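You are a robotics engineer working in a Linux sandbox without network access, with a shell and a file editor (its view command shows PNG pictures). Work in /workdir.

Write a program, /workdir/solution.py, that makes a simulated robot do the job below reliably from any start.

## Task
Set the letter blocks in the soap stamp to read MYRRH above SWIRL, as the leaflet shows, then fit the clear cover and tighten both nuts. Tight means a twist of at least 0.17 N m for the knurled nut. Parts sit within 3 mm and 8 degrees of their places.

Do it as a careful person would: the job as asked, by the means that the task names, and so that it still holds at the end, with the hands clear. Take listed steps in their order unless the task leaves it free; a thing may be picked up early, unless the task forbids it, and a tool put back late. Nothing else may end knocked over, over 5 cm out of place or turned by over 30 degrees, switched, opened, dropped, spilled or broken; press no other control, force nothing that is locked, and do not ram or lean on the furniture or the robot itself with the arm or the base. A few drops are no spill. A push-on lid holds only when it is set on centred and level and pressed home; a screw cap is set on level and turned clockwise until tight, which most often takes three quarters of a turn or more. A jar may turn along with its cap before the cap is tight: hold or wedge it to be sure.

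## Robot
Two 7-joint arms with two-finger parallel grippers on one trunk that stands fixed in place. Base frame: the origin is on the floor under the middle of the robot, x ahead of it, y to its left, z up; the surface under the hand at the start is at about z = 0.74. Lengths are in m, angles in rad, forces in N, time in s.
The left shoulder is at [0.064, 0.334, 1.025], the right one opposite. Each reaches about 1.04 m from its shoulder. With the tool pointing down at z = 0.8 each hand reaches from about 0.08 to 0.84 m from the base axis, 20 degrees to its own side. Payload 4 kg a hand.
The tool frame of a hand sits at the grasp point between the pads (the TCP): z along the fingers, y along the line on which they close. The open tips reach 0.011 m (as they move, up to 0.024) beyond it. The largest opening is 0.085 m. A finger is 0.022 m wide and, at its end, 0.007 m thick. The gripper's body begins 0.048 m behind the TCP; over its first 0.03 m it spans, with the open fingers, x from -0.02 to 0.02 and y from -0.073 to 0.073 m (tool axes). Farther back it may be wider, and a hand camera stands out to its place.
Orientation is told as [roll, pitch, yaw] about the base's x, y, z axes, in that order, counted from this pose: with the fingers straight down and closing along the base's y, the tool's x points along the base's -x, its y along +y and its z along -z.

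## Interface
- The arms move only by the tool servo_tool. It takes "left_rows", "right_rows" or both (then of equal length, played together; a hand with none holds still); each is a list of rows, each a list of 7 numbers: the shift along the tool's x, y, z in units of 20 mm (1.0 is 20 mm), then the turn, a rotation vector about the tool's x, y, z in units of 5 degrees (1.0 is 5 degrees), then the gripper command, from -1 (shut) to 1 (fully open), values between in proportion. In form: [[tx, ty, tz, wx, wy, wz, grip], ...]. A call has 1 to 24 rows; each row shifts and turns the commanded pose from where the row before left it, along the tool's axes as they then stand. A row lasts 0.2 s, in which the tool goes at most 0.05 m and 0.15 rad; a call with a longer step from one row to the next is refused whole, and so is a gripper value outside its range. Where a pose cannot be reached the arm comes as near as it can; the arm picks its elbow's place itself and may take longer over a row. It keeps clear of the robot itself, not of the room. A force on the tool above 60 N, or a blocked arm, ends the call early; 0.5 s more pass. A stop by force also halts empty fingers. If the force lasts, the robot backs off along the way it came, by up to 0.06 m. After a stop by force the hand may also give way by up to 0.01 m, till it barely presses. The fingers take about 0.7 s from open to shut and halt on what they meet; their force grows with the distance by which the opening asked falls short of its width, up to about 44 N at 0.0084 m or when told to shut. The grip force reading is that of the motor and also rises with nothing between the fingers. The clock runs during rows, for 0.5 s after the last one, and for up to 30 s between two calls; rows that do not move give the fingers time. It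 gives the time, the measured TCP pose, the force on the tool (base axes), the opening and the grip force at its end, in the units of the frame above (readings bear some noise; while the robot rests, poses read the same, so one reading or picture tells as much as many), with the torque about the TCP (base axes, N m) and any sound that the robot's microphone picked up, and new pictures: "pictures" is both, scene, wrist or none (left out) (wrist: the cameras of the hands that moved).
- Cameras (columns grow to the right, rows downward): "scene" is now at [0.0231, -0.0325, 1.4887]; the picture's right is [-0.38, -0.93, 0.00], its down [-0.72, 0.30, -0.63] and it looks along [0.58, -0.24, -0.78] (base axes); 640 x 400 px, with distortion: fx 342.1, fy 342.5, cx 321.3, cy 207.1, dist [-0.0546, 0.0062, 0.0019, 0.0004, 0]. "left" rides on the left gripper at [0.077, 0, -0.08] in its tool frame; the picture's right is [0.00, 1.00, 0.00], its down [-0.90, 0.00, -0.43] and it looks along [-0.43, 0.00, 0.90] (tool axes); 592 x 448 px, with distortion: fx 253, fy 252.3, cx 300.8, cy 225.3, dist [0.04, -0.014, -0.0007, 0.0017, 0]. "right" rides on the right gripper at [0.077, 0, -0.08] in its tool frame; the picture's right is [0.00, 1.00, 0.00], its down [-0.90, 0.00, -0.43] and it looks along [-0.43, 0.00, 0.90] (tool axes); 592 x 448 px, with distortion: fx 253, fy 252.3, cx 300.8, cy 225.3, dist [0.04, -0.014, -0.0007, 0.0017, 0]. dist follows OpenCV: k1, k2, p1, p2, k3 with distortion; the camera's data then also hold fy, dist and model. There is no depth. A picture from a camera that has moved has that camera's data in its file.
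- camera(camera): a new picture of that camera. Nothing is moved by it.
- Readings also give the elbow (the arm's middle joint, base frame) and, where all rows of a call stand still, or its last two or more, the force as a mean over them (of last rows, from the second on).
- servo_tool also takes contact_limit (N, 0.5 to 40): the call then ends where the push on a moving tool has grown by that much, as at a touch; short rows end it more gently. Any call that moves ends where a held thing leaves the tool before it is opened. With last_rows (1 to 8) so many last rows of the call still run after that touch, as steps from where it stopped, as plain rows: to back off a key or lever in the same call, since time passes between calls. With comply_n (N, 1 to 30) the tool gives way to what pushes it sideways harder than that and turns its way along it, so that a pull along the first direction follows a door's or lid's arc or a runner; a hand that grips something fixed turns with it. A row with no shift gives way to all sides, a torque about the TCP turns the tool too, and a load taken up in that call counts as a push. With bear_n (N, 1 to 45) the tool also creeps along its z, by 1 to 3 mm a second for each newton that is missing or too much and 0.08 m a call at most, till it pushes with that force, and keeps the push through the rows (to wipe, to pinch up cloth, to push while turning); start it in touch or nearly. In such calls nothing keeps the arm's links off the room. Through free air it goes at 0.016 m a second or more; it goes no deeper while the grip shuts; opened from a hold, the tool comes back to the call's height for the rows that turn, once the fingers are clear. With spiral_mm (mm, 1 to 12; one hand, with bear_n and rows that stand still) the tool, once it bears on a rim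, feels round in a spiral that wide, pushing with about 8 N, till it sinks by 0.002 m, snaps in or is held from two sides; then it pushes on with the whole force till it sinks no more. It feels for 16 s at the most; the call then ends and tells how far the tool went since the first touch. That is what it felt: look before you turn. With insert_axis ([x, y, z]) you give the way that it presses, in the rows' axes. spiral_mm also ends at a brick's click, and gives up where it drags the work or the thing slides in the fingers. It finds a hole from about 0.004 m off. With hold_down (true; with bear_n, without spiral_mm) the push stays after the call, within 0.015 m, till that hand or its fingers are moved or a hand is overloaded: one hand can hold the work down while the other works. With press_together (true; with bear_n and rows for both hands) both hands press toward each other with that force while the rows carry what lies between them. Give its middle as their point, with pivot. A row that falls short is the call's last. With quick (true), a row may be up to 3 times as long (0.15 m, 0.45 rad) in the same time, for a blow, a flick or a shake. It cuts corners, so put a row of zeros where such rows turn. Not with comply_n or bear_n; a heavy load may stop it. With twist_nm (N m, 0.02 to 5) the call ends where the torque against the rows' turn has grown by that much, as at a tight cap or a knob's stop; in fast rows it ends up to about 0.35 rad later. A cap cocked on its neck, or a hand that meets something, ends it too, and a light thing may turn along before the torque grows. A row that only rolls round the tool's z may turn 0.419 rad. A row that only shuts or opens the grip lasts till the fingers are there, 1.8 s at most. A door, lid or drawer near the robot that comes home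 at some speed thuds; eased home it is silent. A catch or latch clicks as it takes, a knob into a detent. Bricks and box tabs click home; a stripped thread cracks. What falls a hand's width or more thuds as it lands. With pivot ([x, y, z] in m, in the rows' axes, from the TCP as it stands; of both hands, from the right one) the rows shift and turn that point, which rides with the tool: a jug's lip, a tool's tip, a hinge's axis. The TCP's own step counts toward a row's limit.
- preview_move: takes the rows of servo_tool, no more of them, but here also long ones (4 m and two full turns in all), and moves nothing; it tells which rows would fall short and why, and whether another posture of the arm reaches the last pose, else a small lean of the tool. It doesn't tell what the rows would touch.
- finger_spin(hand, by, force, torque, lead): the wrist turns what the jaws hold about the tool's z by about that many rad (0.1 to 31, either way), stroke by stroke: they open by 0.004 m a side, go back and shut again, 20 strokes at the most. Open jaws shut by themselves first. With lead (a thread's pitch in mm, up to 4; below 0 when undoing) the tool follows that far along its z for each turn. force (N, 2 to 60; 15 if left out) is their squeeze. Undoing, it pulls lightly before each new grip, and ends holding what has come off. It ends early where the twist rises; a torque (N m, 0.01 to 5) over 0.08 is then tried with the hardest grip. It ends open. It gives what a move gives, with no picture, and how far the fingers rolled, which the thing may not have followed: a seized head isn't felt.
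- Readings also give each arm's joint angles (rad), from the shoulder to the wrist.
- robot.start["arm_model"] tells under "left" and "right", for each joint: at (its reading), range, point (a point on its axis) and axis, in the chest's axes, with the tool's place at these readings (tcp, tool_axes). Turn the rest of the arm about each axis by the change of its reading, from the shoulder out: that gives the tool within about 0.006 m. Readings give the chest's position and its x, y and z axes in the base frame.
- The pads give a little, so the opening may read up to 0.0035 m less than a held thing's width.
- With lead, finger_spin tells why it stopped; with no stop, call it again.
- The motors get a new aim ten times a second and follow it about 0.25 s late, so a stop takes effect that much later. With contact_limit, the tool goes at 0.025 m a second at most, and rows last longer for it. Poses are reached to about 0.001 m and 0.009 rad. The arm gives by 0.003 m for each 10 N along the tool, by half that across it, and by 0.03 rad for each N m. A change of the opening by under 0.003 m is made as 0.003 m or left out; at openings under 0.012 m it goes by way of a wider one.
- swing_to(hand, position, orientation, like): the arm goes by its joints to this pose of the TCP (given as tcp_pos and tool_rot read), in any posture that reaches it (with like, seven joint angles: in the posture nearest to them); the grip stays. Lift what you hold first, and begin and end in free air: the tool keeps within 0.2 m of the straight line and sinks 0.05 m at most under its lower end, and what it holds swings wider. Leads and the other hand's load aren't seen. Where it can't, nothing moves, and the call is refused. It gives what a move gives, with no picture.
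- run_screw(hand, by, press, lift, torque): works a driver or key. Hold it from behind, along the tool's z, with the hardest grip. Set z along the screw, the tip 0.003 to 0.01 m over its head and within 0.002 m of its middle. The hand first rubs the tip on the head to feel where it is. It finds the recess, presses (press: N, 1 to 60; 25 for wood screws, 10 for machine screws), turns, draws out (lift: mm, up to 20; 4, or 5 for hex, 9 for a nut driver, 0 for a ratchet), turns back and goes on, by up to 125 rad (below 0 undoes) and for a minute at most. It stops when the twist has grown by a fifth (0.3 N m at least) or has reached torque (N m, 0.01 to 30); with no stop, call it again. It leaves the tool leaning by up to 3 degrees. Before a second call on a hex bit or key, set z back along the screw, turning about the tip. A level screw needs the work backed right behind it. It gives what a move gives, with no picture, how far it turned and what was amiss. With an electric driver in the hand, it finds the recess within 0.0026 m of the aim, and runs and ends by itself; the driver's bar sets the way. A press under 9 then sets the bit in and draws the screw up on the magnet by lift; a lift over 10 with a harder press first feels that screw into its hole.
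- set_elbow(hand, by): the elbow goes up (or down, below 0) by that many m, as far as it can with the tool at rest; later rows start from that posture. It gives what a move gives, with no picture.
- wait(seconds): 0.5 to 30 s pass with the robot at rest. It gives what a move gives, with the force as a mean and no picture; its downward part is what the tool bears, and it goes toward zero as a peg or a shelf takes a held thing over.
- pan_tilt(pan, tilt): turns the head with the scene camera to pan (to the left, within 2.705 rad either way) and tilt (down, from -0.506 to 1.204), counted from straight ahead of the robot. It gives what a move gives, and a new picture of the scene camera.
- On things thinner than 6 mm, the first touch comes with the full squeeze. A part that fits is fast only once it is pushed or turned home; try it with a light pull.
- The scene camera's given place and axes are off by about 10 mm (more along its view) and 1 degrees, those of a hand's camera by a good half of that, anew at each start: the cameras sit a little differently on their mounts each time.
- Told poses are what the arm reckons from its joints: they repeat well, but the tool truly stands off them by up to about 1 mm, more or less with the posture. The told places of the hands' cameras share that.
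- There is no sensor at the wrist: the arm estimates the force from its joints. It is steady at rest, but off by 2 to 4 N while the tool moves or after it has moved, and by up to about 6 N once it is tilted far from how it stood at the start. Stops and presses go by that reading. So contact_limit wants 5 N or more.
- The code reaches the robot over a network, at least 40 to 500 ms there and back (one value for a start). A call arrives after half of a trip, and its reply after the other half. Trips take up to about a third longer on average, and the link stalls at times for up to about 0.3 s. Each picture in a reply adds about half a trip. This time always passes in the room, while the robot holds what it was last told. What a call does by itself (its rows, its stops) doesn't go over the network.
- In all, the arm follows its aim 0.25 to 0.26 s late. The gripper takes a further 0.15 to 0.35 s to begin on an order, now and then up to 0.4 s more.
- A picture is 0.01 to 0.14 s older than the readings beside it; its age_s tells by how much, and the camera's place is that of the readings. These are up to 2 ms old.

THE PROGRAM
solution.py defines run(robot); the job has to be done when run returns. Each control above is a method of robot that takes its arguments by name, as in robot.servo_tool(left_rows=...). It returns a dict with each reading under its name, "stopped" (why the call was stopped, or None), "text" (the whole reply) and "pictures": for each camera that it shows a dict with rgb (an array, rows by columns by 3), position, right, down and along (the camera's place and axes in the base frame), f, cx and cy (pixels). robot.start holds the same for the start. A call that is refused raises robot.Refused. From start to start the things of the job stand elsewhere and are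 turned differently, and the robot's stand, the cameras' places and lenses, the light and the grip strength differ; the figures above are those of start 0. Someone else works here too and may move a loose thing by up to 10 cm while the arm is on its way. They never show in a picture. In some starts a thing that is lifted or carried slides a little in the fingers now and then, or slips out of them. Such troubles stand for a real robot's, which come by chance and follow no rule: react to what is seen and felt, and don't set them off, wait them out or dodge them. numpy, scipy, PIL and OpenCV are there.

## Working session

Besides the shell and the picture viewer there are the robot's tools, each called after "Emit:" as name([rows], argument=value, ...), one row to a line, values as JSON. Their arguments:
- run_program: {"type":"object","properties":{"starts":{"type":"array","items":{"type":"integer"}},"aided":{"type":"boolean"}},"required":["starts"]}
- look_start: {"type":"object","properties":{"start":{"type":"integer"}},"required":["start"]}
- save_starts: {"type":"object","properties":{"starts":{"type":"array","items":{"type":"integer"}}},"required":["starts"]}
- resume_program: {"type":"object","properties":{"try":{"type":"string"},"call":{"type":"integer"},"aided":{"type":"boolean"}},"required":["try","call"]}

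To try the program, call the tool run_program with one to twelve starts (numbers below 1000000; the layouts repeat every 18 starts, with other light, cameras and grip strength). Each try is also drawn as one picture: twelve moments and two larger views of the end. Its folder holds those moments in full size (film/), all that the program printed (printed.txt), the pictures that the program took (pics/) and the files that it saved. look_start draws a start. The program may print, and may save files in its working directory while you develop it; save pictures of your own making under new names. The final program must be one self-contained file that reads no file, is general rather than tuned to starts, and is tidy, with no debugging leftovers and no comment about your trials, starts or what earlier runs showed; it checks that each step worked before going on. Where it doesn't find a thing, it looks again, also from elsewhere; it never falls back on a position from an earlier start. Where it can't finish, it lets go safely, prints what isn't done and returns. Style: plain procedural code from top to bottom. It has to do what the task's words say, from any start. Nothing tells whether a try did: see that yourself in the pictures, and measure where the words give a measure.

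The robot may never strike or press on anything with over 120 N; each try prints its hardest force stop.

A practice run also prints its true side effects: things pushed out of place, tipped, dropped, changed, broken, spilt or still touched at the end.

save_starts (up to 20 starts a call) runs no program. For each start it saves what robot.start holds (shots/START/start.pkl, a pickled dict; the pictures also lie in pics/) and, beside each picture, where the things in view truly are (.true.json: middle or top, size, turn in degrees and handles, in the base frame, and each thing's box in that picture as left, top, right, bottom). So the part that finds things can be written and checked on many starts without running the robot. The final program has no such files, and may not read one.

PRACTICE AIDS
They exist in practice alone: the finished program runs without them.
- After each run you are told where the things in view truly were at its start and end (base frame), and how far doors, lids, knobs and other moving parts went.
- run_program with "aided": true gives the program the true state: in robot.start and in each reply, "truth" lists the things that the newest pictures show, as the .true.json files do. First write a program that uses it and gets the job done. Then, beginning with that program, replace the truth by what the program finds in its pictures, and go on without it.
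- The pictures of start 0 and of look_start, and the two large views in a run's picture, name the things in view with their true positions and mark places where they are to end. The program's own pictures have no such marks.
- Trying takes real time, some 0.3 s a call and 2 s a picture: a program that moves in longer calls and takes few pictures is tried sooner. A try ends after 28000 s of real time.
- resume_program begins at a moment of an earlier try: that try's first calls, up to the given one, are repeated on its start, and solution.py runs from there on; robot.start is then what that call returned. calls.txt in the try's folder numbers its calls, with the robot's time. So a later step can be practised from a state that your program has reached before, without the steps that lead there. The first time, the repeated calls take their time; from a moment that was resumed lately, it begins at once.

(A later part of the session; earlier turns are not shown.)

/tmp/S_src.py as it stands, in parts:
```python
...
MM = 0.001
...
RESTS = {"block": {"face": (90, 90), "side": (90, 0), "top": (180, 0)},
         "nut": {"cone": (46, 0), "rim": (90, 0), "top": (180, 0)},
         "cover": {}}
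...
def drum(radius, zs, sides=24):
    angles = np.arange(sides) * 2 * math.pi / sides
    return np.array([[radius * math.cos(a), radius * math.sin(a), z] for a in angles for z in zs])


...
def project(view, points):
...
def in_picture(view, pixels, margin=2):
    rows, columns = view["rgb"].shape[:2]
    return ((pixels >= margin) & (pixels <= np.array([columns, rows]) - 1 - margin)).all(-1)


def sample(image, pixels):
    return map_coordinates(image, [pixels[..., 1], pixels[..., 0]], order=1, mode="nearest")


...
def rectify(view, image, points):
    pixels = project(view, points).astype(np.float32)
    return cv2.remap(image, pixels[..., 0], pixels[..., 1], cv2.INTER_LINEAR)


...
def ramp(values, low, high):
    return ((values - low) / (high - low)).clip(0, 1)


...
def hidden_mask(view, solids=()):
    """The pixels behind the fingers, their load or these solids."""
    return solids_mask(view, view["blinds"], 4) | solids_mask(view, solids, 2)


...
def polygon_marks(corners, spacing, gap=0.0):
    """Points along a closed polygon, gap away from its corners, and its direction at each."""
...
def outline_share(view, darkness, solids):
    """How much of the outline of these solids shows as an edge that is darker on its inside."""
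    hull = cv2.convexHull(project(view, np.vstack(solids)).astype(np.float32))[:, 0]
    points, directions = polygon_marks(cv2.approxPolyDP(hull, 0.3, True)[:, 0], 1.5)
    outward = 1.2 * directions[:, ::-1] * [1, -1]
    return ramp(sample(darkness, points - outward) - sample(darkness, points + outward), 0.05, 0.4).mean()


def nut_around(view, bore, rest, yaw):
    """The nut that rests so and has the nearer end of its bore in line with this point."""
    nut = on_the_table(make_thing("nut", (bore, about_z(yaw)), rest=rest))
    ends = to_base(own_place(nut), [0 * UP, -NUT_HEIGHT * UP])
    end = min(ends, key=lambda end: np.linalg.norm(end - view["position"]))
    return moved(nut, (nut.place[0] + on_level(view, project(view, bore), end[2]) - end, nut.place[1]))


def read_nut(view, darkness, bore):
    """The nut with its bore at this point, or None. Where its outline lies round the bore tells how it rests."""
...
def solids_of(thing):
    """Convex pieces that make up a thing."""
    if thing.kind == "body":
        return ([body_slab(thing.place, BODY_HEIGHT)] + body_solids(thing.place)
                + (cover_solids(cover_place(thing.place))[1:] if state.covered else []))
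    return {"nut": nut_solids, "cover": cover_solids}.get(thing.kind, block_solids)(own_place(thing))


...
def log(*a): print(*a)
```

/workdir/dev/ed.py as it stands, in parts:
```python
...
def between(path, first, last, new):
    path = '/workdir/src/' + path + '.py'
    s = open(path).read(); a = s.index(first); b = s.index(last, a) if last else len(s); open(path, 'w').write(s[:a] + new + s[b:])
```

```bash
cd /workdir; cat src/p2.py src/p3.py
```

```text
# ---------------------------------------------------------------- pictures

def aim_view(view, errors):
    """The view with the camera where it truly is, given these errors of its told place."""
    position, axes = view["told"]
    turn = Rotation.from_rotvec(errors[3:6]).as_matrix()
    return {**view, "position": position + axes @ errors[:3] - errors[6] * UP, "axes": axes @ turn}


def make_view(picture, blinds):
    """A picture with its camera and the solids that block its sight; the bare table is 1 in each colour."""
    told_axes = np.stack([picture["right"], picture["down"], picture["along"]], 1)
    view = aim_view({"rgb": picture["rgb"].astype(np.float32), "blinds": blinds,
                     "told": (np.array(picture["position"]), Rotation.from_matrix(told_axes).as_matrix()),
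                     "focal": np.array([picture["f"], picture["fy"]]),
                     "centre": np.array([picture["cx"], picture["cy"]]),
                     "dist": np.array(picture["dist"], float)}, state.errors)
    pixels = project(view, plane_grid(0.24, 0.42, 0.004) + [0.55, -0.3, TABLE]).reshape(-1, 2)
    pixels = pixels[in_picture(view, pixels)].astype(int)
    colours = view["rgb"][pixels[:, 1], pixels[:, 0]] if len(pixels) > 200 else view["rgb"].reshape(-1, 3)
    light = colours.mean(1)
    grey = (np.ptp(colours, axis=1) < 0.25 * light) & (light > 0.5 * np.percentile(light, 80))
    view["rgb"] /= np.median(colours[grey] if grey.any() else colours, axis=0).clip(1)
    return view


def look():
    """A view from the right hand, with the camera's told position brought in line with that of the tool."""
    picture = state.robot.camera(camera="right")["pictures"]["right"]
    state.camera_offsets.append(picture["position"] - to_base(tool_place(), CAMERA_MOUNT) - height_error())
    blinds = [to_base(tool_place(), solid) for solid in finger_solids(opening())]
    if flat_distance(tool_place("left")[0], tool_place()[0]) < 0.2:
        blinds += [to_base(tool_place("left"), solid) for solid in finger_solids(opening("left"))]
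    if state.load:
        solids = [to_base(tool_place(), solid) for solid in state.load.solids]
        blinds += solids[:1] if state.load.thing.kind == "cover" else solids
    return make_view({**picture, "position": picture["position"] - np.median(state.camera_offsets, axis=0)}, blinds)


def project(view, points):
    local = (np.asarray(points) - view["position"]) @ view["axes"]
    depth = np.maximum(local[..., 2], 0.005)
    x, y = local[..., 0] / depth, local[..., 1] / depth
    k1, k2, p1, p2, k3 = view["dist"]
    r2 = np.minimum(x * x + y * y, 3.0)
    radial = 1 + r2 * (k1 + r2 * (k2 + r2 * k3))
    bent = np.stack([x * radial + 2 * p1 * x * y + p2 * (r2 + 2 * x * x),
                     y * radial + 2 * p2 * x * y + p1 * (r2 + 2 * y * y)], -1)
    return bent * view["focal"] + view["centre"]


def on_level(view, pixel, z):
    """Where the ray through this pixel meets the level z."""
    bent = (np.asarray(pixel, float) - view["centre"]) / view["focal"]
    straight = cv2.undistortPoints(bent.reshape(1, 1, 2), np.eye(3), view["dist"]).ravel()
    ray = view["axes"] @ np.r_[straight, 1.0]
    return view["position"] + ray * (z - view["position"][2]) / min(ray[2], -0.05)


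def in_picture(view, pixels, margin=2):
    rows, columns = view["rgb"].shape[:2]
    return ((pixels >= margin) & (pixels <= np.array([columns, rows]) - 1 - margin)).all(-1)


def sample(image, pixels):
    return map_coordinates(image, [pixels[..., 1], pixels[..., 0]], order=1, mode="nearest")


def plane_grid(half_length, half_width, cell):
    """Points of the local x-y plane, as the pixels of a picture with x to the right and y up."""
    columns, rows = round(half_length / cell), round(half_width / cell)
    x, y = np.meshgrid(np.arange(-columns, columns + 1), np.arange(rows, -rows - 1, -1))
    return np.stack([x, y, 0 * x], -1) * cell


def rectify(view, image, points):
    pixels = project(view, points).astype(np.float32)
    return cv2.remap(image, pixels[..., 0], pixels[..., 1], cv2.INTER_LINEAR)


def smooth(image, sigma):
    return cv2.GaussianBlur(image.astype(np.float32), (0, 0), sigma)


def tealness(view):
    red, green, blue = cv2.split(view["rgb"])
    return smooth((green + blue) / 2 - red, 0.7)


def materials(view):
    """For each material, how much each pixel looks like it, from 0 to 1."""
    if "materials" not in view:
        red, green, blue = cv2.split(smooth(view["rgb"], 0.8))
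        light = (red + green + blue) / 3
        warm, ruddy = (red - blue) / (light + 0.1), (red - green) / (light + 0.1)
        grey = ramp(-np.abs(warm), -0.09, -0.05) * ramp(light, 0.45, 0.6) + 1e-3
        relative = light * smooth(grey, 18) / smooth(grey * light, 18).clip(1e-4)
        wood = ramp(ruddy, 0.12, 0.3) * ramp(warm, 0.2, 0.4)
        sallow = ramp(warm - 1.2 * ruddy, 0.03, 0.09) * ramp(warm, 0.07, 0.15) * ramp(light, 0.2, 0.3)
        bright = ramp(relative, 1.12, 1.28) * ramp(warm, -0.01, 0.02)
        view["materials"] = {
            "teal": ramp(-warm, 0.15, 0.35) * ramp(light, 0.1, 0.2),
            "wood": wood,
            "cream": np.maximum(sallow, bright) * ramp(-ruddy, -0.16, -0.1),
            "dark": ramp(-light, -0.55, -0.42) * ramp(-np.maximum(np.abs(warm), np.abs(ruddy)), -0.2, -0.12),
            "paper": ramp(light, 1.0, 1.2) * ramp(warm, 0.0, 0.03) * ramp(-warm, -0.2, -0.14)}
    return view["materials"]


def ramp(values, low, high):
    return ((values - low) / (high - low)).clip(0, 1)


def finger_solids(width):
    """Convex pieces, in the tool frame, that enclose the fingers."""
    tip, inner = tip_reach(width), width / 2
    pad = box((-0.0115, 0.0115), (inner, inner + 0.009), (tip - 0.038, tip))
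    link = np.vstack([box((-0.016, 0.016), (inner, inner + 0.024), (tip - 0.05, tip - 0.033)),
                      box((-0.02, 0.02), (0.003, 0.075), (-0.06,))])
    return [pad, link, pad * [1, -1, 1], link * [1, -1, 1]]


def solids_mask(view, solids, grow=0):
    """The pixels that these convex solids cover."""
    mask = np.zeros(view["rgb"].shape[:2], np.uint8)
    for solid in solids:
        corners = np.round(project(view, solid).clip(-3000, 3000) * 8).astype(np.int32)
        cv2.fillConvexPoly(mask, cv2.convexHull(corners), 1, shift=3)
    return cv2.dilate(mask, np.ones((2 * grow + 1,) * 2, np.uint8))


def hidden_mask(view, solids=()):
    """The pixels behind the fingers, their load or these solids."""
    return solids_mask(view, view["blinds"], 4) | solids_mask(view, solids, 2)


# ---------------------------------------------------------------- fitting outlines to edges

def polygon_marks(corners, spacing, gap=0.0):
    """Points along a closed polygon, gap away from its corners, and its direction at each."""
    points, directions = [], []
    for first, second in zip(corners, np.roll(corners, -1, axis=0)):
        length = np.linalg.norm(second - first)
        count = max(1, round((length - 2 * gap) / spacing))
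        along = gap + (np.arange(count) + 0.5) / count * (length - 2 * gap)
        points.append(first + along[:, None] * (second - first) / length)
        directions.append(np.tile((second - first) / length, (count, 1)))
    return np.vstack(points), np.vstack(directions)


def rectangle(length, width):
    return np.array([[1, 1, 0], [-1, 1, 0], [-1, -1, 0], [1, -1, 0]]) * [length / 2, width / 2, 0]


def join_marks(marks):
    return tuple(np.vstack(part) for part in zip(*marks))


def find_edges(view, image, place, marks, reach, hidden, least_step):
    """For each visible mark, the steepest rise toward its left within reach pixels.

    Gives the marks that have one, its pixel and the normal there, and how many were visible.
    """
    points, directions = marks
    pixels = project(view, to_base(place, points))
    tangents = project(view, to_base(place, points + 1e-4 * directions)) - pixels
    normals = tangents[:, ::-1] * [1, -1] / np.linalg.norm(tangents, axis=1, keepdims=True).clip(1e-9)
    visible = in_picture(view, pixels, reach + 2) & (sample(hidden, pixels) == 0)
    offsets = np.arange(-reach - 0.75, reach + 0.76, 0.25)
    profiles = sample(image, pixels[:, None] + offsets[:, None] * normals[:, None])
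    slopes = profiles[:, 6:] - profiles[:, :-6]
    best = slopes.argmax(1)
    found = visible & (best > 0) & (best < slopes.shape[1] - 1) & (slopes.max(1) > least_step)
    near = np.abs(np.arange(slopes.shape[1]) - best[:, None]) <= 4
    weights = (slopes - 0.7 * slopes.max(1, keepdims=True)).clip(0) * near + 1e-12
    shifts = weights @ offsets[3:-3] / weights.sum(1)
    seen = pixels + shifts[:, None] * normals
    return (points[found], seen[found], normals[found]), int(visible.sum())


def edge_errors(view, place, edges):
    points, seen, normals = edges
    return ((project(view, to_base(place, points)) - seen) * normals).sum(1)


def solve(errors, guess, scale=0.4):
    return least_squares(errors, guess, loss="soft_l1", f_scale=scale, x_scale="jac", max_nfev=30).x


# ---------------------------------------------------------------- the stamp body

def block_solids(place):
    head = box((-HEAD_LENGTH / 2, HEAD_LENGTH / 2), (-HEAD_WIDTH / 2, HEAD_WIDTH / 2), (0, -HEAD_HEIGHT))
    shank = box((-SHANK_LENGTH / 2, SHANK_LENGTH / 2), (-SHANK_WIDTH / 2, SHANK_WIDTH / 2),
                (-HEAD_HEIGHT, -SHANK_END))
    return [to_base(place, head), to_base(place, shank)]


def seat_place(body, slot):
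    return to_base(body, SOCKETS[slot] + HEAD_HEIGHT * UP), body[1]


def cover_place(body):
    return raised(body, COVER_SEAT)


def nut_place(body, end, height=NUT_SEAT):
    return to_base(body, STUDS[end] + height * UP), body[1]


def body_marks():
    socket = rectangle(SOCKET_LENGTH, SOCKET_WIDTH)[::-1]
    marks = [polygon_marks(socket + SOCKETS[slot], 2.5 * MM, 1.5 * MM)
             for slot in range(len(TEXT)) if slot not in state.filled]
    return join_marks(marks + [polygon_marks(rectangle(BODY_LENGTH, BODY_WIDTH), 3 * MM, 3 * MM)])


def body_slab(body, depth):
    return to_base(body, box((-BODY_LENGTH / 2, BODY_LENGTH / 2), (-BODY_WIDTH / 2, BODY_WIDTH / 2), (0, -depth)))


def body_solids(body):
    """What stands up from the body's top face and cannot be seen through."""
    solids = [block_solids(seat_place(body, slot))[0] for slot in state.filled]
    for stud in STUDS:
        solids.append(to_base(body, stud + drum(7.5 * MM, (0, COLLAR_HEIGHT), 12)))
        solids.append(to_base(body, stud + drum(3 * MM, (COLLAR_HEIGHT, STUD_HEIGHT), 8)))
    if state.covered:
        solids.append(cover_solids(cover_place(body))[0])
    return solids + [nut_solids(nut_place(body, end))[0] for end in state.nutted]


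def fit_body(view, guess):
    """Refines the body's place on its edges. Gives the place, the share that fits, and the edges."""
    teal, marks = tealness(view), body_marks()
    values = np.r_[guess[0], heading(guess[1][:, 0])]
    height_weight = 1e5 if state.calibrated else 1.0
    for reach in (5, 3, 2, 1.5):
        body = level_place(*values)
        hidden = hidden_mask(view, body_solids(body))
        edges, visible = find_edges(view, teal, body, marks, reach, hidden, 0.02)
        if len(edges[0]) < 30:
            return guess, 0.0, edges
        values = solve(lambda v: np.r_[edge_errors(view, level_place(*v), edges),
                                       height_weight * (v[2] - guess[0][2])], values)
    body = level_place(*values)
    return body, (np.abs(edge_errors(view, body, edges)) < 0.8).sum() / visible, edges


# ---------------------------------------------------------------- matching shapes

def peak_offset(before, peak, after):
    """Where a parabola through three evenly spaced values peaks, from the middle one."""
    bend = before - 2 * peak + after
    return float(np.clip((before - after) / (2 * bend), -0.5, 0.5)) if bend < 0 else 0.0


def best_match(view, image, pattern, guess, reach, turns, cell):
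    """Shifts and turns a pattern on its level. Gives the best correlation and the place for it.

    pattern(place) draws the thing as seen from above in its own axes, with pixels of size cell.
    """
    results = []
    for turn in turns:
        place = guess[0], about_z(turn) @ guess[1]
        drawing = pattern(place)
        steps = round(reach / cell)
        grid = plane_grid((drawing.shape[1] // 2 + steps) * cell, (drawing.shape[0] // 2 + steps) * cell, cell)
        scores = cv2.matchTemplate(rectify(view, image, to_base(place, grid)), drawing, cv2.TM_CCOEFF_NORMED)
        row, column = np.unravel_index(scores.argmax(), scores.shape)
        padded = np.pad(scores, 1, mode="reflect")
        x = column - steps + peak_offset(*padded[row + 1, column:column + 3])
        y = steps - row - peak_offset(*padded[row:row + 3, column + 1])
        results.append((float(scores.max()), to_base(place, [x * cell, y * cell, 0])))
    scores = [score for score, _ in results]
    best = int(np.argmax(scores))
    between = peak_offset(*scores[best - 1:best + 2]) if 0 < best < len(turns) - 1 else 0.0
    turn = np.interp(best + between, range(len(turns)), turns)
    return scores[best], (results[best][1], about_z(turn) @ guess[1])


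def silhouette(view, place, parts, half_length, half_width, cell):
    """Convex parts, each with its shade, drawn where the camera sees them on the level of place."""
    canvas = np.zeros(plane_grid(half_length, half_width, cell).shape[:2], np.uint8)
    middle = np.array(canvas.shape[::-1]) // 2
    eye = to_local(place, view["position"])
    for solid, shade in parts:
        rays = to_local(place, solid) - eye
        flat = eye[:2] - rays[:, :2] * eye[2] / np.minimum(rays[:, 2:], -0.01)
        corners = np.round((flat * [1, -1] / cell + middle) * 16).astype(np.int32)
        cv2.fillConvexPoly(canvas, cv2.convexHull(corners), 255 * shade, cv2.LINE_AA, 4)
    return smooth(canvas / 255, 1.0)


def patches(view, material, level, least_area, most_area, known=()):
    """The patches of a material that have such an area, as places on this level with x along their length.

    What lies behind the known solids is left out.
    """
    cell, kernel = 1.5 * MM, np.ones((3, 3), np.uint8)
    below = np.r_[on_level(view, view["centre"] - [0, 60], level)[:2], level]
    half = min(0.32, 1.3 * (view["position"][2] - level))
    grid = plane_grid(half, half, cell) + below
    mask = (rectify(view, materials(view)[material] * (1 - hidden_mask(view, known)), grid) > 0.5).astype(np.uint8)
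    mask = cv2.morphologyEx(cv2.morphologyEx(mask, cv2.MORPH_CLOSE, kernel), cv2.MORPH_OPEN, kernel)
    _, labels, stats, _ = cv2.connectedComponentsWithStats(mask)
    found = [grid[labels == label] for label in range(1, len(stats))
             if least_area < stats[label, 4] * cell ** 2 < most_area]
    return [(points.mean(0), about_z(heading(np.linalg.eigh(np.cov(points.T))[1][:, 2])))
            for points in found if not behind_leaflet(view, points.mean(0))]


def fully_seen(view, solids):
    """Whether these solids lie within the picture, and not behind the fingers."""
    inside = in_picture(view, project(view, np.vstack(solids))).all()
    return inside and not (solids_mask(view, solids) & hidden_mask(view)).any()


# ---------------------------------------------------------------- the leaflets

def paper_rim(view):
    """Points of the table's level along the lower rim of the paper that hangs into the picture."""
    paper = cv2.morphologyEx((materials(view)["paper"] > 0.5).astype(np.uint8), cv2.MORPH_CLOSE,
                             np.ones((7, 7), np.uint8))
    _, labels, stats, _ = cv2.connectedComponentsWithStats(paper)
    paper = np.isin(labels, 1 + np.flatnonzero((stats[1:, 1] < 3) & (stats[1:, 4] > 400)))
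    rim = [on_level(view, (column, np.flatnonzero(paper[:, column])[-1] + 1), TABLE)
           for column in range(0, paper.shape[1], 2) if paper[:, column].any()]
    return [point for point in rim if abs(point[1] - view["position"][1]) < 0.27]


def find_leaflets(views):
    """Each leaflet as the place of the middle of its foot, with x outward, and its half length."""
    points, leaflets = np.array([point for view in views for point in paper_rim(view)]), []
    while len(points) > 12:
        lines = []
        for angle in np.radians(np.arange(-12, 12.1, 0.5)):
            depths = points @ about_z(angle)[:, 0]
            near = np.abs(depths[:, None] - depths) < 3 * MM
            lines.append((near.sum(1).max(), angle, near[near.sum(1).argmax()]))
        _, angle, on_line = max(lines, key=lambda line: line[0])
        local = points @ about_z(angle)
        along = np.sort(local[on_line, 1])
        run = max(np.split(along, np.flatnonzero(np.diff(along) > 0.05) + 1), key=len)
        if len(run) < 12 or run[-1] - run[0] < 0.03:
            break
        middle = about_z(angle) @ [np.median(local[on_line, 0]), (run[0] + run[-1]) / 2, TABLE]
        leaflets.append(((middle, about_z(angle)), (run[-1] - run[0]) / 2))
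        points = points[(local[:, 1] < run[0] - 0.09) | (local[:, 1] > run[-1] + 0.09)]
    return leaflets


def leaflet_clearance(points):
    """How far each point stays from the leaning leaflets; below 0 it lies behind one."""
    clearance = np.ones(len(points))
    for foot, half_length in state.leaflets:
        x, y, z = to_local(foot, points).T
        ahead = z * math.sin(LEAFLET_LEAN) - x * math.cos(LEAFLET_LEAN)
        clearance = np.minimum(clearance, np.maximum(ahead, np.abs(y) - half_length))
    return clearance


def behind_leaflet(view, point):
    """Whether the ray to this point meets a leaflet, so that what it shows is only printed."""
    ray = (point - view["position"]) * (view["position"][2] - TABLE) / (view["position"][2] - point[2])
    return (leaflet_clearance(view["position"] + np.linspace(0, 1, 30)[:, None] * ray) < 0).any()


# ---------------------------------------------------------------- finding the body, and the camera by it

def body_parts(body):
    sockets = [to_base(body, rectangle(SOCKET_LENGTH, SOCKET_WIDTH) + socket) for socket in SOCKETS]
    return [(body_slab(body, 12 * MM), 1)] + [(solid, 0) for solid in sockets + body_solids(body)]


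def match_body(view, guess, reach, turns):
    """Looks for the body around a guess. Gives its place, the share of its edges that fit, and these."""
    teal = materials(view)["teal"]
    for cell, reach, turns in ((2 * MM, reach, turns), (1 * MM, 4 * MM, range(-6, 7, 2))):
        _, guess = best_match(view, teal, lambda place: silhouette(
            view, place, body_parts(place), 0.088, 0.052, cell), guess, reach, np.radians(turns), cell)
    return fit_body(view, right_way_round(view, guess))


def right_way_round(view, body):
    """The body's two ends are alike: the blocks that are set tell which is which, else its last place."""
    def fitness(place):
        reads = [match_face(view, seat_place(place, slot), TEXT[slot], 2 * MM, [0])[0] for slot in state.filled]
        kept = place[1][:, 0] @ state.body[1][:, 0] > 0 if state.body else 0
        return sum(read > 0.78 for read in reads) + kept / 2

    return max((body, (body[0], about_z(math.pi) @ body[1])), key=fitness)


def find_body(views):
    """The body's place in the view that shows it best, or None."""
    best, most = None, 50
    for view in views:
        for patch in patches(view, "teal", TABLE + BODY_HEIGHT, 0.002, 0.02):
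            body, share, edges = match_body(view, patch, 0.03, range(0, 360 if state.filled else 180, 8))
            if share > 0.45 and share * len(edges[0]) > most:
                best, most = body, share * len(edges[0])
    return best


def calibrate(views, body):
    """Finds the errors and the body's place that best explain these views of it. True if they do it well."""
    fits = [match_body(view, body, 0.02, range(-9, 10, 3)) for view in views]
    seen = [(view, edges) for view, (_, share, edges) in zip(views, fits) if share > 0.5]
    if len(seen) < 3:
        return False

    def place_of(values):
        return level_place(values[7], values[8], TABLE + BODY_HEIGHT, values[9])

    def misfits(values):
        parts = [edge_errors(aim_view(view, values), place_of(values), edges) for view, edges in seen]
        return np.concatenate(parts + [values[:3] / 0.006, values[3:6] / 0.01, values[6:7] / 0.001])

    values = solve(misfits, np.r_[state.errors, body[0][:2], heading(body[1][:, 0])], scale=1.0)
    log("calibrate", len(seen), np.median(np.abs(misfits(values))).round(2))
    if np.median(np.abs(misfits(values))) < 0.5:
        state.errors, state.body, state.calibrated = values[:7], place_of(values), True
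    return state.calibrated
```

```bash
cd /workdir; cat dev/t25.py; echo ------; cat dev/t26.py; echo ------; cat dev/t27.py; echo -----; cat dev/t28.py; echo ----; cat dev/data.py; echo ----; cat dev/trace.py; echo ----; cat dev/res.py; cat dev/crop.py; cat dev/ed.py
```

```text
"""nut reader on the looks of a run"""
from data import *
np.set_printoptions(suppress=True, linewidth=200)
run, t0, t1 = sys.argv[1], float(sys.argv[2]), float(sys.argv[3])
for e in looks(run):
    if t0 <= e['clock'] <= t1 and not e['load']:
        v = view_of(e); t = time.time(); print('--', round(e['clock']), e['who'])
        for n in S.find_nuts(v): print('    =>', n.rest, n.place[0].round(4), round(np.degrees(S.heading(n.place[1][:, 0]))), 'tan %.2f' % (S.flat_distance(n.place[0], v['position']) / (v['position'][2] - 0.756)), '%.2f s' % (time.time() - t))
------
"""nut reader statistics over runs"""
from data import *
np.set_printoptions(suppress=True, linewidth=200)
rows = []
def grab(*a):
    if a[0] == 'nut': cur.append(a[1:])
S.log = grab
for run in sys.argv[1:]:
    L = looks(run); err = [e['errors'] for e in L if np.any(e['errors'])][0]; first = [e for e in L if e['things']][0]
    known = [t.place[0] for e in L for t in e['things'] if t.kind == 'nut']
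    for i, e in enumerate(L):
        if e['load']: continue
        if not np.any(e['errors']): e.update(errors=err, body=first['body'], leaflets=first['leaflets'])
        v = view_of(e); cur = []; S.find_nuts(v)
        for bore, rest, best, rival in cur:
            ring, mid = (S.rectify(v, v['rgb'], bore + S.drum(r, (0,))[None])[0] for r in (6e-3, 1e-3))
            rows.append(dict(run=run, i=i, clock=e['clock'], who=e['who'], bore=bore, rest=rest, best=best, rival=rival, known=min(S.flat_distance(bore, k) for k in known) < 0.006,
                             stud=S.behind_studs(v, bore), tan=S.flat_distance(bore, v['position']) / (v['position'][2] - 0.756), ratio=mid.mean() / np.median(ring), ring=np.median(ring)))
pickle.dump(rows, open('/tmp/rows_%s.pkl' % sys.argv[1], 'wb'))
------
import pickle, glob, numpy as np
R = [r for f in glob.glob('/tmp/rows_*.pkl') for r in pickle.load(open(f, 'rb')) if not r['stud']]
K = [r for r in R if r['known']]; U = [r for r in R if not r['known']]
print(len(K), len(U))
for k in ('best', 'ratio', 'ring'): print(k, np.percentile([r[k] for r in K], [0, 1, 5, 25, 50, 75, 95, 100]).round(2))
f = lambda r: print('  ', r['run'], r['i'], round(r['clock']), r['who'][:22], r['bore'], r['rest'], r['best'], r['rival'], 'tan %.2f ratio %.2f ring %.2f' % (r['tan'], r['ratio'], r['ring']))
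print('known, weak'); [f(r) for r in K if r['rest'] != 'upright' or r['best'] < max(0.65, r['rival'] + 0.2)]
print('unknown'); [f(r) for r in U if r['best'] > 0.45]
-----
from data import *
S.log = lambda *a: None
cases = [('027_start6', 52, .435, -.281), ('027_start6', 51, .435, -.282), ('032_start15', 50, .431, -.541), ('032_start14', 51, .784, -.383), ('032_start15', 35, .432, -.178), ('032_start12', 48, .691, -.116),
         ('032_start13', 38, .421, -.06), ('032_start13', 43, .691, -.37), ('027_start5', 41, .451, -.551), ('032_start10', 61, .847, -.097), ('027_start4', 70, .485, -.56), ('032_start11', 53, .785, -.171)]
ims = []
for run, i, x, y in cases:
    e = looks(run)[i]; v = view_of(e); p = np.array([x, y, 0.756]); d = -np.log(v['rgb'].mean(2) + 0.15)
    hole = S.smooth(np.linalg.norm(S.plane_grid(5.5e-3, 5.5e-3, 0.25e-3), axis=2) > S.BORE_RADIUS, 3)
    _, (bore, _) = S.best_match(v, -d, lambda _: hole, (p, np.eye(3)), 2e-3, [0], 0.25e-3)
    c = S.project(v, bore).astype(int); h = 30; k = 3.5
    im = np.pad((v['rgb'] * 200).clip(0, 255).astype(np.uint8), ((h, h), (h, h), (0, 0)))[c[1]:c[1] + 2 * h, c[0]:c[0] + 2 * h]
    im = cv2.resize(im, None, fx=k, fy=k, interpolation=cv2.INTER_CUBIC)
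    hull = cv2.convexHull(S.project(v, np.vstack(S.nut_solids((bore, np.eye(3))))).astype(np.float32))[:, 0]
    for q in (hull - c + h + 0.5) * k - 0.5: cv2.circle(im, tuple(np.round(q).astype(int)), 1, (255, 255, 0))
    ims.append(im)
Image.fromarray(np.vstack([np.hstack(ims[i:i + 6]) for i in range(0, len(ims), 6)])).save('/tmp/v.png')
----
import sys, json, glob, pickle, time, types
sys.path.insert(0, '/workdir/dev'); from lv import *
import os
src = ''.join(open(f).read() for f in sorted(glob.glob('/workdir/src/p*.py'))) + '\ndef log(*a): print(*a)\n'
S = types.ModuleType('S'); open('/tmp/S_src.py', 'w').write(src); exec(compile(src, '/tmp/S_src.py', 'exec'), S.__dict__)
class Rb: pass
def init(k=0):
    r = Rb(); r.start = pickle.load(open(f'/workdir/shots/{k % 18}/start.pkl', 'rb')); S.begin(r)
def load(run):
    init(int(run.split('start')[1]))
    L = json.load(open(f'/workdir/runs/{run}/log.json'))
    files = sorted(glob.glob(f'/workdir/runs/{run}/pics/*_right.png'))[1:]
    views = []
    for f, e in zip(files, L['log']):
        tool = (np.array(e['tool'][0]), np.array(e['tool'][1])); v = S.make_view(pic(f), [S.to_base(tool, s) for s in S.finger_solids(e['w'])]); v['tool'] = tool; v['tag'] = e['tag']; v['file'] = f; views.append(v)
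    return views, L['things']
RUNS = sorted(os.path.basename(p) for p in glob.glob('/workdir/runs/*') if os.path.exists(p + '/log.json'))
def calibrated(run):
    views, T = load(run)
    me, z, leaf = pickle.load(open(f'/workdir/runs/{run}/cal.pkl', 'rb'))
    me = np.r_[me, 0]
    S.state.errors, S.state.calibrated, S.state.leaflets = me, True, leaf
    return [S.aim_view(v, me) for v in views], T
def looks(run):
    """views of a traced run, with what the program knew then"""
    init(int(run.split('start')[1]))
    L = pickle.load(open(f'/workdir/runs/{run}/looks.pkl', 'rb'))
    files = sorted(glob.glob(f'/workdir/runs/{run}/pics/*_right.png'))
    files = files[len(files) - len(L):]
    for e, f in zip(L, files): e['file'] = f
    return L
def view_of(e):
    st = S.state
    st.calibrated = True
    st.body, st.filled, st.covered, st.nutted = e['body'], e['filled'], e['covered'], e['nutted']
    p = pic(e['file'])
    if 'errors' in e:
        st.errors, st.things, st.leaflets, st.load = e['errors'], list(e['things']), e['leaflets'], e['load']
        p['position'] = e['told'][0]; blinds = e['blinds']
    else:
        st.errors = np.r_[e['mount'], 0]; blinds = [S.to_base(e['tool'], s) for s in S.finger_solids(e['width'])]
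    v = S.make_view(p, blinds); v['tool'] = e['tool']
    return v
----


# ---- development aids (not part of the final program)
import pickle as _pickle, zlib as _zlib, sys as _sys, time as _time
_trace = open("trace.txt", "w")
_print = print


def log(*a):
    _print("%7.1f" % state.reading["clock"], *a, file=_trace, flush=True)


def print(*a, **k):
    log(*a)
    _print("%.0f" % state.reading["clock"], *a, **k)


def _wrap(name, fmt):
    fn = globals()[name]

    def inner(*a, **k):
        try:
            log(">" + name, fmt(*a, **k))
        except Exception as e:
            log(">" + name, "?", e)
        return fn(*a, **k)
    globals()[name] = inner


def _th(t):
    return "%s %s %s %s %d s%.2f" % (t.kind, t.letter, t.rest, t.place[0].round(4), np.degrees(heading(t.place[1][:, 0])), t.score)


def _dump():
    d = {k: v for k, v in vars(state).items() if k != "robot"}
    d["reading"] = {k: v for k, v in d["reading"].items() if k not in ("pictures", "truth")}
    open("state_%06.1f.pkl" % state.reading["clock"], "wb").write(_zlib.compress(_pickle.dumps(d)))
    return ""


_wrap("take", lambda t, g: _th(t) + " turn %.2f lean %.2f room %.3f" % (g.turn, g.lean, g.room))
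_wrap("put_down", lambda *a, **k: state.load.thing.kind)
_wrap("search", lambda f, h: (_sys._getframe(2).f_code.co_name, h.round(3)))
_wrap("raise_up", _th)
_wrap("rescue", lambda k, t: (k, t, state.lost_at))
_wrap("unscrew", lambda: "")
_wrap("move_stamp", lambda e: (e, _th(stamp())))
_wrap("set_block", lambda s: TEXT[s] + _dump())
_wrap("fit_cover", _dump)
_wrap("tighten_nut", _dump)
_take_reading = take_reading


def take_reading(reply):
    s = reply.get("stopped")
    if s and not any(w in s for w in ("as at a touch", "grew by", "changed by as much", "twist at the wrist rose", "it sank and bears")):
        log("STOPPED", s[:200], reply.get("right_tcp_pos"))
    if reply.get("sound"):
        log("SOUND", reply["sound"])
    return _take_reading(reply)


_know = get_to_know_the_table


def get_to_know_the_table():
    _know()
    log("errors", (state.errors * 1e3).round(1), _th(stamp()), [(f[0].round(3), round(h, 2)) for f, h in state.leaflets])
    log("things", "".join(sorted(t.letter for t in state.things if t.kind == "block")), "".join(sorted(t.letter for t in state.things if t.kind == "spare")),
        [(t.kind, t.rest) for t in state.things if not t.letter])


_look = look
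_looks = []


def look():
    view = _look()
    f = _sys._getframe(1)
    _looks.append(dict(who=f.f_code.co_name + "<" + f.f_back.f_code.co_name, clock=state.reading["clock"], tool=tool_place(), width=opening(), errors=state.errors,
                       told=view["told"], blinds=view["blinds"], things=list(state.things), leaflets=state.leaflets,
                       body=state.body, filled=list(state.filled), covered=state.covered, nutted=list(state.nutted), load=state.load))
    _pickle.dump(_looks, open("looks.pkl", "wb"))
    return view
----
"""res.py run clock [extra files]: builds solution.py to go on from a dumped state; prints the call number"""
import sys, glob, base64, subprocess
run, clock = sys.argv[1], float(sys.argv[2])
f = min(glob.glob(f'/workdir/runs/{run}/state_*.pkl'), key=lambda f: abs(float(f[-10:-4]) - clock)); clock = float(f[-10:-4])
call = [l.split()[0] for l in open(f'/workdir/runs/{run}/calls.txt') if l[0].isdigit() and float(l.split()[1]) <= clock + 0.06][-1]
open('/tmp/resume.py', 'w').write('''

import base64 as _b64
def begin(robot):
    vars(state).update({"misses": 0, "looks_left": 160, **_pickle.loads(_zlib.decompress(_b64.b64decode(%r)))})
    state.robot = robot
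def get_to_know_the_table(): pass
_park = park
def park(hand):
    globals()["park"] = _park
''' % base64.b64encode(open(f, 'rb').read()).decode())
subprocess.run(['/workdir/dev/mk.sh', '/tmp/resume.py'] + sys.argv[3:]); print(run, clock, 'call', call)
"""crop.py run t0 t1 x y z [half]: crops round a point from the looks between two times"""
from data import *
run, t0, t1, x, y, z = sys.argv[1], *map(float, sys.argv[2:7]); h = int(sys.argv[7]) if len(sys.argv) > 7 else 45
ims = []
for e in looks(run):
    if t0 <= e['clock'] <= t1:
        v = view_of(e); c = S.project(v, np.array([x, y, z]))
        if not S.in_picture(v, c): continue
        im = np.pad((v['rgb'] * 190).clip(0, 255).astype(np.uint8), ((h, h), (h, h), (0, 0)))[int(c[1]):int(c[1]) + 2 * h, int(c[0]):int(c[0]) + 2 * h]
        im = cv2.resize(im, (220, 220), interpolation=cv2.INTER_CUBIC); cv2.putText(im, '%.0f %s' % (e['clock'], e['who'][:18]), (2, 12), 0, 0.42, (255, 255, 0)); ims.append(im)
ims = ims[:18]; n = min(6, len(ims)); ims += [0 * ims[0]] * (-len(ims) % n)
Image.fromarray(np.vstack([np.hstack(ims[i:i + n]) for i in range(0, len(ims), n)])).save('/tmp/v.png')
def sub(path, old, new):
    path = '/workdir/src/' + path + '.py'
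    s = open(path).read(); assert s.count(old) == 1, (path, old, s.count(old)); open(path, 'w').write(s.replace(old, new))
def between(path, first, last, new):
    path = '/workdir/src/' + path + '.py'
    s = open(path).read(); a = s.index(first); b = s.index(last, a) if last else len(s); open(path, 'w').write(s[:a] + new + s[b:])
```

```bash
cd /workdir/dev; python3 - <<'E'
from ed import sub, between
between('p4', 'def outline_share', 'def nut_around', '''def outline_share(view, darkness, hidden, solids):
    """How much of the visible outline of these solids shows as an edge that is darker on its inside."""
    hull = cv2.convexHull(project(view, np.vstack(solids)).astype(np.float32))[:, 0]
    points, directions = polygon_marks(cv2.approxPolyDP(hull, 0.3, True)[:, 0], 1.5)
    outward = 1.2 * directions[:, ::-1] * [1, -1]
    steps = ramp(sample(darkness, points - outward) - sample(darkness, points + outward), 0.03, 0.3)
    visible = in_picture(view, points) & (sample(hidden, points) == 0)
    return steps[visible].sum() / max(visible.sum(), 0.75 * len(points))


''')
between('p4', 'def read_nut', 'def find_nuts', '''def read_nut(view, darkness, bore):
    """The nut with its bore at this point, or None. Where its outline lies round the bore tells how it rests."""
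    ring, middle = (rectify(view, view["rgb"], bore + drum(radius, (0,))[None])[0] for radius in (6 * MM, MM))
    if np.median(ring) > 0.9 or np.ptp(ring.mean(0)) > 0.25 * ring.mean() or middle.mean() > 0.65 * np.median(ring):
        return None
    hidden = hidden_mask(view)
    nuts = [nut_around(view, bore, rest, yaw) for rest in ("upright", *RESTS["nut"])
            for yaw in np.radians(range(0, 360, 10 if rest in ("cone", "rim") else 360))]
    for nut in nuts:
        nut.score = outline_share(view, darkness, hidden, solids_of(nut))
    best = max(nuts, key=lambda nut: nut.score)
    rival = max(nut.score for nut in nuts if nut.rest != best.rest)
    log("nut", bore.round(3), best.rest, round(best.score, 2), round(rival, 2), {r: round(max(n.score for n in nuts if n.rest == r), 2) for r in ("upright", *RESTS["nut"])})
    return best if best.score > max(0.55, rival + 0.08) else None


''')
E
sed -i 's/for bore, rest, best, rival in cur:/for bore, rest, best, rival, per in cur:/; s/rival=rival, known/rival=rival, per=per, known/' t26.py
sed -i "s/r\['best'\], r\['rival'\], 'tan/{k: float(x) for k, x in r['per'].items()}, 'tan/" t27.py
rm -f /tmp/rows_*; cd /workdir/dev
A=$(cd ../runs; ls -d 027_start* 032_start* | grep -v start17); set -- $A; n=$(( ($# + 1) / 2 ))
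(python3 t26.py ${@:1:$n} &  python3 t26.py ${@:$((n+1))} & wait); python3 t27.py | cut -c1-200
```

```text
313 415
best [0.58 0.64 0.73 0.85 0.94 0.99 1.   1.  ]
ratio [0.01 0.01 0.02 0.04 0.08 0.14 0.42 0.63]
ring [0.24 0.28 0.33 0.39 0.47 0.58 0.7  0.8 ]
known, weak
   032_start12 3 24 get_to_know_the_table< [ 0.712 -0.447  0.756] upright {'upright': 0.79, 'cone': 0.69, 'rim': 0.18, 'top': 0.56} tan 0.60 ratio 0.07 ring 0.55
   032_start12 4 26 get_to_know_the_table< [ 0.69  -0.117  0.756] upright {'upright': 0.87, 'cone': 0.68, 'rim': 0.18, 'top': 0.67} tan 0.81 ratio 0.05 ring 0.49
   032_start12 7 34 get_to_know_the_table< [ 0.692 -0.117  0.756] upright {'upright': 0.95, 'cone': 0.76, 'rim': 0.2, 'top': 0.76} tan 0.83 ratio 0.06 ring 0.64
   032_start12 48 448 take<inner [ 0.691 -0.116  0.756] upright {'upright': 0.66, 'cone': 0.65, 'rim': 0.12, 'top': 0.54} tan 0.71 ratio 0.02 ring 0.58
   032_start13 4 25 get_to_know_the_table< [ 0.693 -0.369  0.756] top {'upright': 0.91, 'cone': 0.38, 'rim': 0.23, 'top': 0.92} tan 0.30 ratio 0.27 ring 0.45
   032_start13 7 33 get_to_know_the_table< [ 0.693 -0.37   0.756] upright {'upright': 1.0, 'cone': 0.47, 'rim': 0.26, 'top': 0.83} tan 0.39 ratio 0.05 ring 0.46
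   032_start13 10 48 views_of_body<get_to_k [ 0.421 -0.06   0.756] upright {'upright': 0.77, 'cone': 0.5, 'rim': 0.14, 'top': 0.59} tan 0.98 ratio 0.03 ring 0.59
   032_start13 15 115 look_over<put_down [ 0.421 -0.06   0.756] upright {'upright': 0.82, 'cone': 0.46, 'rim': 0.17000000178813934, 'top': 0.62} tan 1.08 ratio 0.03 ring 0.54
   032_start13 21 168 set_block<inner [ 0.421 -0.06   0.756] upright {'upright': 0.71, 'cone': 0.59, 'rim': 0.15000000596046448, 'top': 0.54} tan 0.82 ratio 0.05 ring 0.53
   032_start13 29 256 look_over<put_down [ 0.421 -0.06   0.756] upright {'upright': 0.83, 'cone': 0.44, 'rim': 0.18, 'top': 0.63} tan 1.08 ratio 0.03 ring 0.53
   032_start13 38 343 set_block<inner [ 0.421 -0.06   0.756] upright {'upright': 0.74, 'cone': 0.62, 'rim': 0.1599999964237213, 'top': 0.56} tan 0.62 ratio 0.05 ring 0.56
   032_start13 43 390 look_over<do_the_job [ 0.691 -0.37   0.756] top {'upright': 0.6299999952316284, 'cone': 0.3499999940395355, 'rim': 0.17000000178813934, 'top': 0.86} tan 1.14 ratio 0.05 ring 0.47
   032_start13 51 463 look_over<fit_cover [ 0.42  -0.06   0.756] upright {'upright': 0.8, 'cone': 0.57, 'rim': 0.17, 'top': 0.61} tan 0.89 ratio 0.06 ring 0.50
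   032_start13 54 487 fit_cover<inner [ 0.42  -0.06   0.756] upright {'upright': 0.75, 'cone': 0.64, 'rim': 0.15000000596046448, 'top': 0.56} tan 0.63 ratio 0.05 ring 0.55
   032_start14 7 31 get_to_know_the_table< [ 0.783 -0.382  0.756] upright {'upright': 0.99, 'cone': 0.35, 'rim': 0.31, 'top': 0.85} tan 0.25 ratio 0.24 ring 0.50
   032_start14 8 34 get_to_know_the_table< [ 0.786 -0.382  0.756] upright {'upright': 0.93, 'cone': 0.72, 'rim': 0.21, 'top': 0.74} tan 0.82 ratio 0.04 ring 0.54
   032_start14 59 507 search<inner [ 0.585 -0.381  0.756] upright {'upright': 1.0, 'cone': 0.46, 'rim': 0.24, 'top': 0.88} tan 0.40 ratio 0.07 ring 0.43
   032_start15 11 49 views_of_body<get_to_k [ 0.432 -0.541  0.756] upright {'upright': 0.6700000166893005, 'cone': 0.5199999809265137, 'rim': 0.15000000596046448, 'top': 0.47999998927116394} tan 1.01 
   032_start15 13 69 views_of_body<get_to_k [ 0.432 -0.178  0.756] upright {'upright': 0.79, 'cone': 0.54, 'rim': 0.22, 'top': 0.63} tan 0.99 ratio 0.03 ring 0.66
   032_start15 20 142 take<inner [ 0.432 -0.178  0.756] upright {'upright': 0.82, 'cone': 0.67, 'rim': 0.15, 'top': 0.56} tan 0.79 ratio 0.03 ring 0.58
   032_start15 35 232 take<inner [ 0.432 -0.178  0.756] upright {'upright': 0.6600000262260437, 'cone': 0.5400000214576721, 'rim': 0.15000000596046448, 'top': 0.4399999976158142} tan 0.59 ratio 0.06 r
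   032_start15 57 424 look_over<fit_cover [ 0.432 -0.178  0.756] upright {'upright': 0.82, 'cone': 0.47, 'rim': 0.16, 'top': 0.64} tan 1.06 ratio 0.03 ring 0.70
   032_start16 3 23 get_to_know_the_table< [ 0.685 -0.607  0.756] upright {'upright': 0.97, 'cone': 0.33, 'rim': 0.27, 'top': 0.89} tan 0.14 ratio 0.56 ring 0.46
   032_start16 18 112 take<inner [ 0.682 -0.606  0.756] upright {'upright': 0.72, 'cone': 0.42, 'rim': 0.20000000298023224, 'top': 0.53} tan 0.92 ratio 0.15 ring 0.24
   032_start8 15 105 look_over<put_down [ 0.492 -0.247  0.756] upright {'upright': 0.8299999833106995, 'cone': 0.66, 'rim': 0.15000000596046448, 'top': 0.6000000238418579} tan 0.82 ratio 0.07 ring 0.3
   032_start9 14 87 take<inner [ 0.588 -0.221  0.756] upright {'upright': 0.800000011920929, 'cone': 0.6200000047683716, 'rim': 0.14000000059604645, 'top': 0.5400000214576721} tan 0.74 ratio 0.01 ring
   032_start9 16 108 set_block<inner [ 0.469 -0.219  0.756] upright {'upright': 0.75, 'cone': 0.46000000834465027, 'rim': 0.1599999964237213, 'top': 0.6499999761581421} tan 1.11 ratio 0.13 ring 0.39
   032_start9 20 142 take<inner [ 0.47  -0.22   0.756] cone {'upright': 0.6100000143051147, 'cone': 0.6399999856948853, 'rim': 0.14000000059604645, 'top': 0.5199999809265137} tan 0.86 ratio 0.02 ring 
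   027_start2 1 16 get_to_know_the_table< [ 0.492 -0.333  0.756] upright {'upright': 0.86, 'cone': 0.34, 'rim': 0.22, 'top': 0.81} tan 0.10 ratio 0.45 ring 0.64
   027_start2 33 283 look_over<put_down [ 0.492 -0.334  0.756] upright {'upright': 0.75, 'cone': 0.64, 'rim': 0.14, 'top': 0.6200000047683716} tan 0.88 ratio 0.03 ring 0.56
   027_start3 8 37 get_to_know_the_table< [ 0.796 -0.586  0.756] upright {'upright': 0.84, 'cone': 0.46, 'rim': 0.39, 'top': 0.74} tan 0.08 ratio 0.41 ring 0.42
   027_start4 5 27 get_to_know_the_table< [ 0.635 -0.055  0.756] upright {'upright': 0.87, 'cone': 0.37, 'rim': 0.22, 'top': 0.77} tan 0.11 ratio 0.48 ring 0.65
   027_start6 1 18 get_to_know_the_table< [ 0.435 -0.282  0.756] upright {'upright': 0.72, 'cone': 0.43, 'rim': 0.2, 'top': 0.53} tan 0.35 ratio 0.19 ring 0.73
   027_start6 1 18 get_to_know_the_table< [ 0.391 -0.3    0.756] upright {'upright': 0.85, 'cone': 0.65, 'rim': 0.19, 'top': 0.59} tan 0.50 ratio 0.28 ring 0.67
   027_start6 10 49 views_of_body<get_to_k [ 0.435 -0.28   0.756] upright {'upright': 0.94, 'cone': 0.61, 'rim': 0.22, 'top': 0.75} tan 1.07 ratio 0.12 ring 0.40
   027_start6 11 54 views_of_body<get_to_k [ 0.39  -0.299  0.756] upright {'upright': 0.69, 'cone': 0.61, 'rim': 0.2, 'top': 0.54} tan 0.67 ratio 0.02 ring 0.40
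   027_start6 23 180 take<inner [ 0.437 -0.281  0.756] upright {'upright': 0.82, 'cone': 0.49, 'rim': 0.16, 'top': 0.65} tan 1.09 ratio 0.08 ring 0.66
   027_start6 29 238 take<inner [ 0.393 -0.3    0.756] upright {'upright': 0.75, 'cone': 0.57, 'rim': 0.17000000178813934, 'top': 0.58} tan 0.94 ratio 0.01 ring 0.80
   027_start6 31 258 set_block<inner [ 0.434 -0.28   0.756] upright {'upright': 0.8700000047683716, 'cone': 0.79, 'rim': 0.2199999988079071, 'top': 0.7599999904632568} tan 0.86 ratio 0.11 ring 0.35
   027_start6 44 370 look_over<fit_cover [ 0.39  -0.3    0.756] upright {'upright': 0.8999999761581421, 'cone': 0.7300000190734863, 'rim': 0.17000000178813934, 'top': 0.5400000214576721} tan 0.76 rati
   027_start6 47 397 fit_cover<inner [ 0.434 -0.279  0.756] upright {'upright': 1.0, 'cone': 0.71, 'rim': 0.22, 'top': 0.82} tan 0.66 ratio 0.08 ring 0.40
   027_start6 51 432 look_over<raise_up [ 0.435 -0.282  0.756] upright {'upright': 0.62, 'cone': 0.23, 'rim': 0.2, 'top': 0.38} tan 0.04 ratio 0.53 ring 0.70
   027_start6 51 432 look_over<raise_up [ 0.39  -0.301  0.756] upright {'upright': 0.99, 'cone': 0.36, 'rim': 0.27, 'top': 0.92} tan 0.25 ratio 0.29 ring 0.53
   027_start6 52 437 take<inner [ 0.435 -0.281  0.756] upright {'upright': 0.64, 'cone': 0.49, 'rim': 0.15, 'top': 0.36} tan 0.47 ratio 0.04 ring 0.69
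   032_start10 0 15 get_to_know_the_table< [ 0.476 -0.056  0.756] upright {'upright': 0.96, 'cone': 0.35, 'rim': 0.26, 'top': 0.91} tan 0.19 ratio 0.43 ring 0.62
   032_start10 5 32 get_to_know_the_table< [ 0.477 -0.055  0.756] upright {'upright': 1.0, 'cone': 0.81, 'rim': 0.19, 'top': 0.79} tan 0.74 ratio 0.20 ring 0.53
   032_start10 6 35 get_to_know_the_table< [ 0.847 -0.097  0.756] upright {'upright': 1.0, 'cone': 0.44, 'rim': 0.25, 'top': 0.98} tan 0.34 ratio 0.25 ring 0.47
   032_start10 13 77 views_of_body<get_to_k [ 0.846 -0.099  0.756] top {'upright': 0.7099999785423279, 'cone': 0.4099999964237213, 'rim': 0.17000000178813934, 'top': 0.76} tan 1.04 ratio 0.12 ring 0.3
   032_start10 27 252 take<inner [ 0.478 -0.056  0.756] upright {'upright': 0.78, 'cone': 0.54, 'rim': 0.15, 'top': 0.6} tan 0.93 ratio 0.05 ring 0.50
   032_start10 30 283 take<inner [ 0.477 -0.055  0.756] upright {'upright': 0.6700000166893005, 'cone': 0.49, 'rim': 0.13, 'top': 0.6299999952316284} tan 1.08 ratio 0.04 ring 0.33
   032_start10 45 444 take<inner [ 0.847 -0.097  0.756] upright {'upright': 0.96, 'cone': 0.37, 'rim': 0.21, 'top': 0.89} tan 0.26 ratio 0.33 ring 0.45
   032_start10 53 531 fit_cover<inner [ 0.846 -0.098  0.756] upright {'upright': 0.8100000023841858, 'cone': 0.6, 'rim': 0.23999999463558197, 'top': 0.73} tan 0.89 ratio 0.16 ring 0.43
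   032_start11 24 194 take<inner [ 0.786 -0.171  0.756] upright {'upright': 0.71, 'cone': 0.52, 'rim': 0.16, 'top': 0.5} tan 0.84 ratio 0.11 ring 0.42
   032_start11 53 499 fit_cover<inner [ 0.785 -0.171  0.756] cone {'upright': 0.5199999809265137, 'cone': 0.5799999833106995, 'rim': 0.20000000298023224, 'top': 0.30000001192092896} tan 0.92 ratio 0.2
unknown
   032_start15 29 175 search<inner [0.65  0.065 0.756] cone {'upright': 0.11, 'cone': 0.48, 'rim': 0.23000000417232513, 'top': 0.19} tan 0.64 ratio 0.16 ring 0.57
   027_start2 6 28 get_to_know_the_table< [0.655 0.065 0.756] cone {'upright': 0.10000000149011612, 'cone': 0.5, 'rim': 0.2199999988079071, 'top': 0.12} tan 0.65 ratio 0.05 ring 0.50
   027_start2 6 28 get_to_know_the_table< [0.599 0.067 0.756] cone {'upright': 0.07999999821186066, 'cone': 0.4699999988079071, 'rim': 0.23000000417232513, 'top': 0.20000000298023224} tan 0.83 ratio 0
   027_start2 20 148 take<inner [ 0.477 -0.33   0.756] rim {'upright': 0.07, 'cone': 0.23, 'rim': 0.76, 'top': 0.07} tan 0.62 ratio 0.58 ring 0.40
   027_start3 5 29 get_to_know_the_table< [0.496 0.06  0.756] cone {'upright': 0.06, 'cone': 0.47, 'rim': 0.25, 'top': 0.1} tan 0.79 ratio 0.11 ring 0.50
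   027_start3 6 32 get_to_know_the_table< [0.655 0.114 0.756] cone {'upright': 0.05999999865889549, 'cone': 0.46000000834465027, 'rim': 0.20999999344348907, 'top': 0.27000001072883606} tan 0.75 ratio 
   027_start3 16 115 set_block<inner [ 0.499 -0.329  0.756] rim {'upright': 0.17, 'cone': 0.32, 'rim': 0.49, 'top': 0.19} tan 0.52 ratio 0.21 ring 0.49
   027_start3 25 208 set_block<inner [ 0.498 -0.362  0.756] rim {'upright': 0.21, 'cone': 0.29, 'rim': 0.48, 'top': 0.13} tan 0.52 ratio 0.19 ring 0.46
   027_start3 53 493 take<inner [ 0.41  -0.105  0.756] rim {'upright': 0.07, 'cone': 0.23, 'rim': 0.68, 'top': 0.09} tan 0.39 ratio 0.49 ring 0.45
   027_start6 19 141 set_block<inner [ 0.552 -0.255  0.756] rim {'upright': 0.13, 'cone': 0.29, 'rim': 0.48, 'top': 0.09} tan 0.51 ratio 0.22 ring 0.49
   027_start6 31 258 set_block<inner [ 0.516 -0.24   0.756] rim {'upright': 0.14, 'cone': 0.39, 'rim': 0.61, 'top': 0.14} tan 0.52 ratio 0.31 ring 0.45
   027_start6 34 280 set_block<inner [ 0.52  -0.256  0.756] rim {'upright': 0.11, 'cone': 0.33, 'rim': 0.53, 'top': 0.15} tan 0.52 ratio 0.21 ring 0.49
   027_start6 56 708 look_over<put_down [ 0.388 -0.286  0.756] rim {'upright': 0.13, 'cone': 0.28, 'rim': 0.8, 'top': 0.09} tan 0.55 ratio 0.51 ring 0.42
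   032_start11 6 31 get_to_know_the_table< [ 0.782 -0.154  0.756] rim {'upright': 0.11, 'cone': 0.27, 'rim': 0.75, 'top': 0.1} tan 0.43 ratio 0.55 ring 0.48
   032_start11 27 218 take<inner [ 0.535 -0.405  0.756] rim {'upright': 0.05, 'cone': 0.22, 'rim': 0.64, 'top': 0.07} tan 0.56 ratio 0.59 ring 0.39
```

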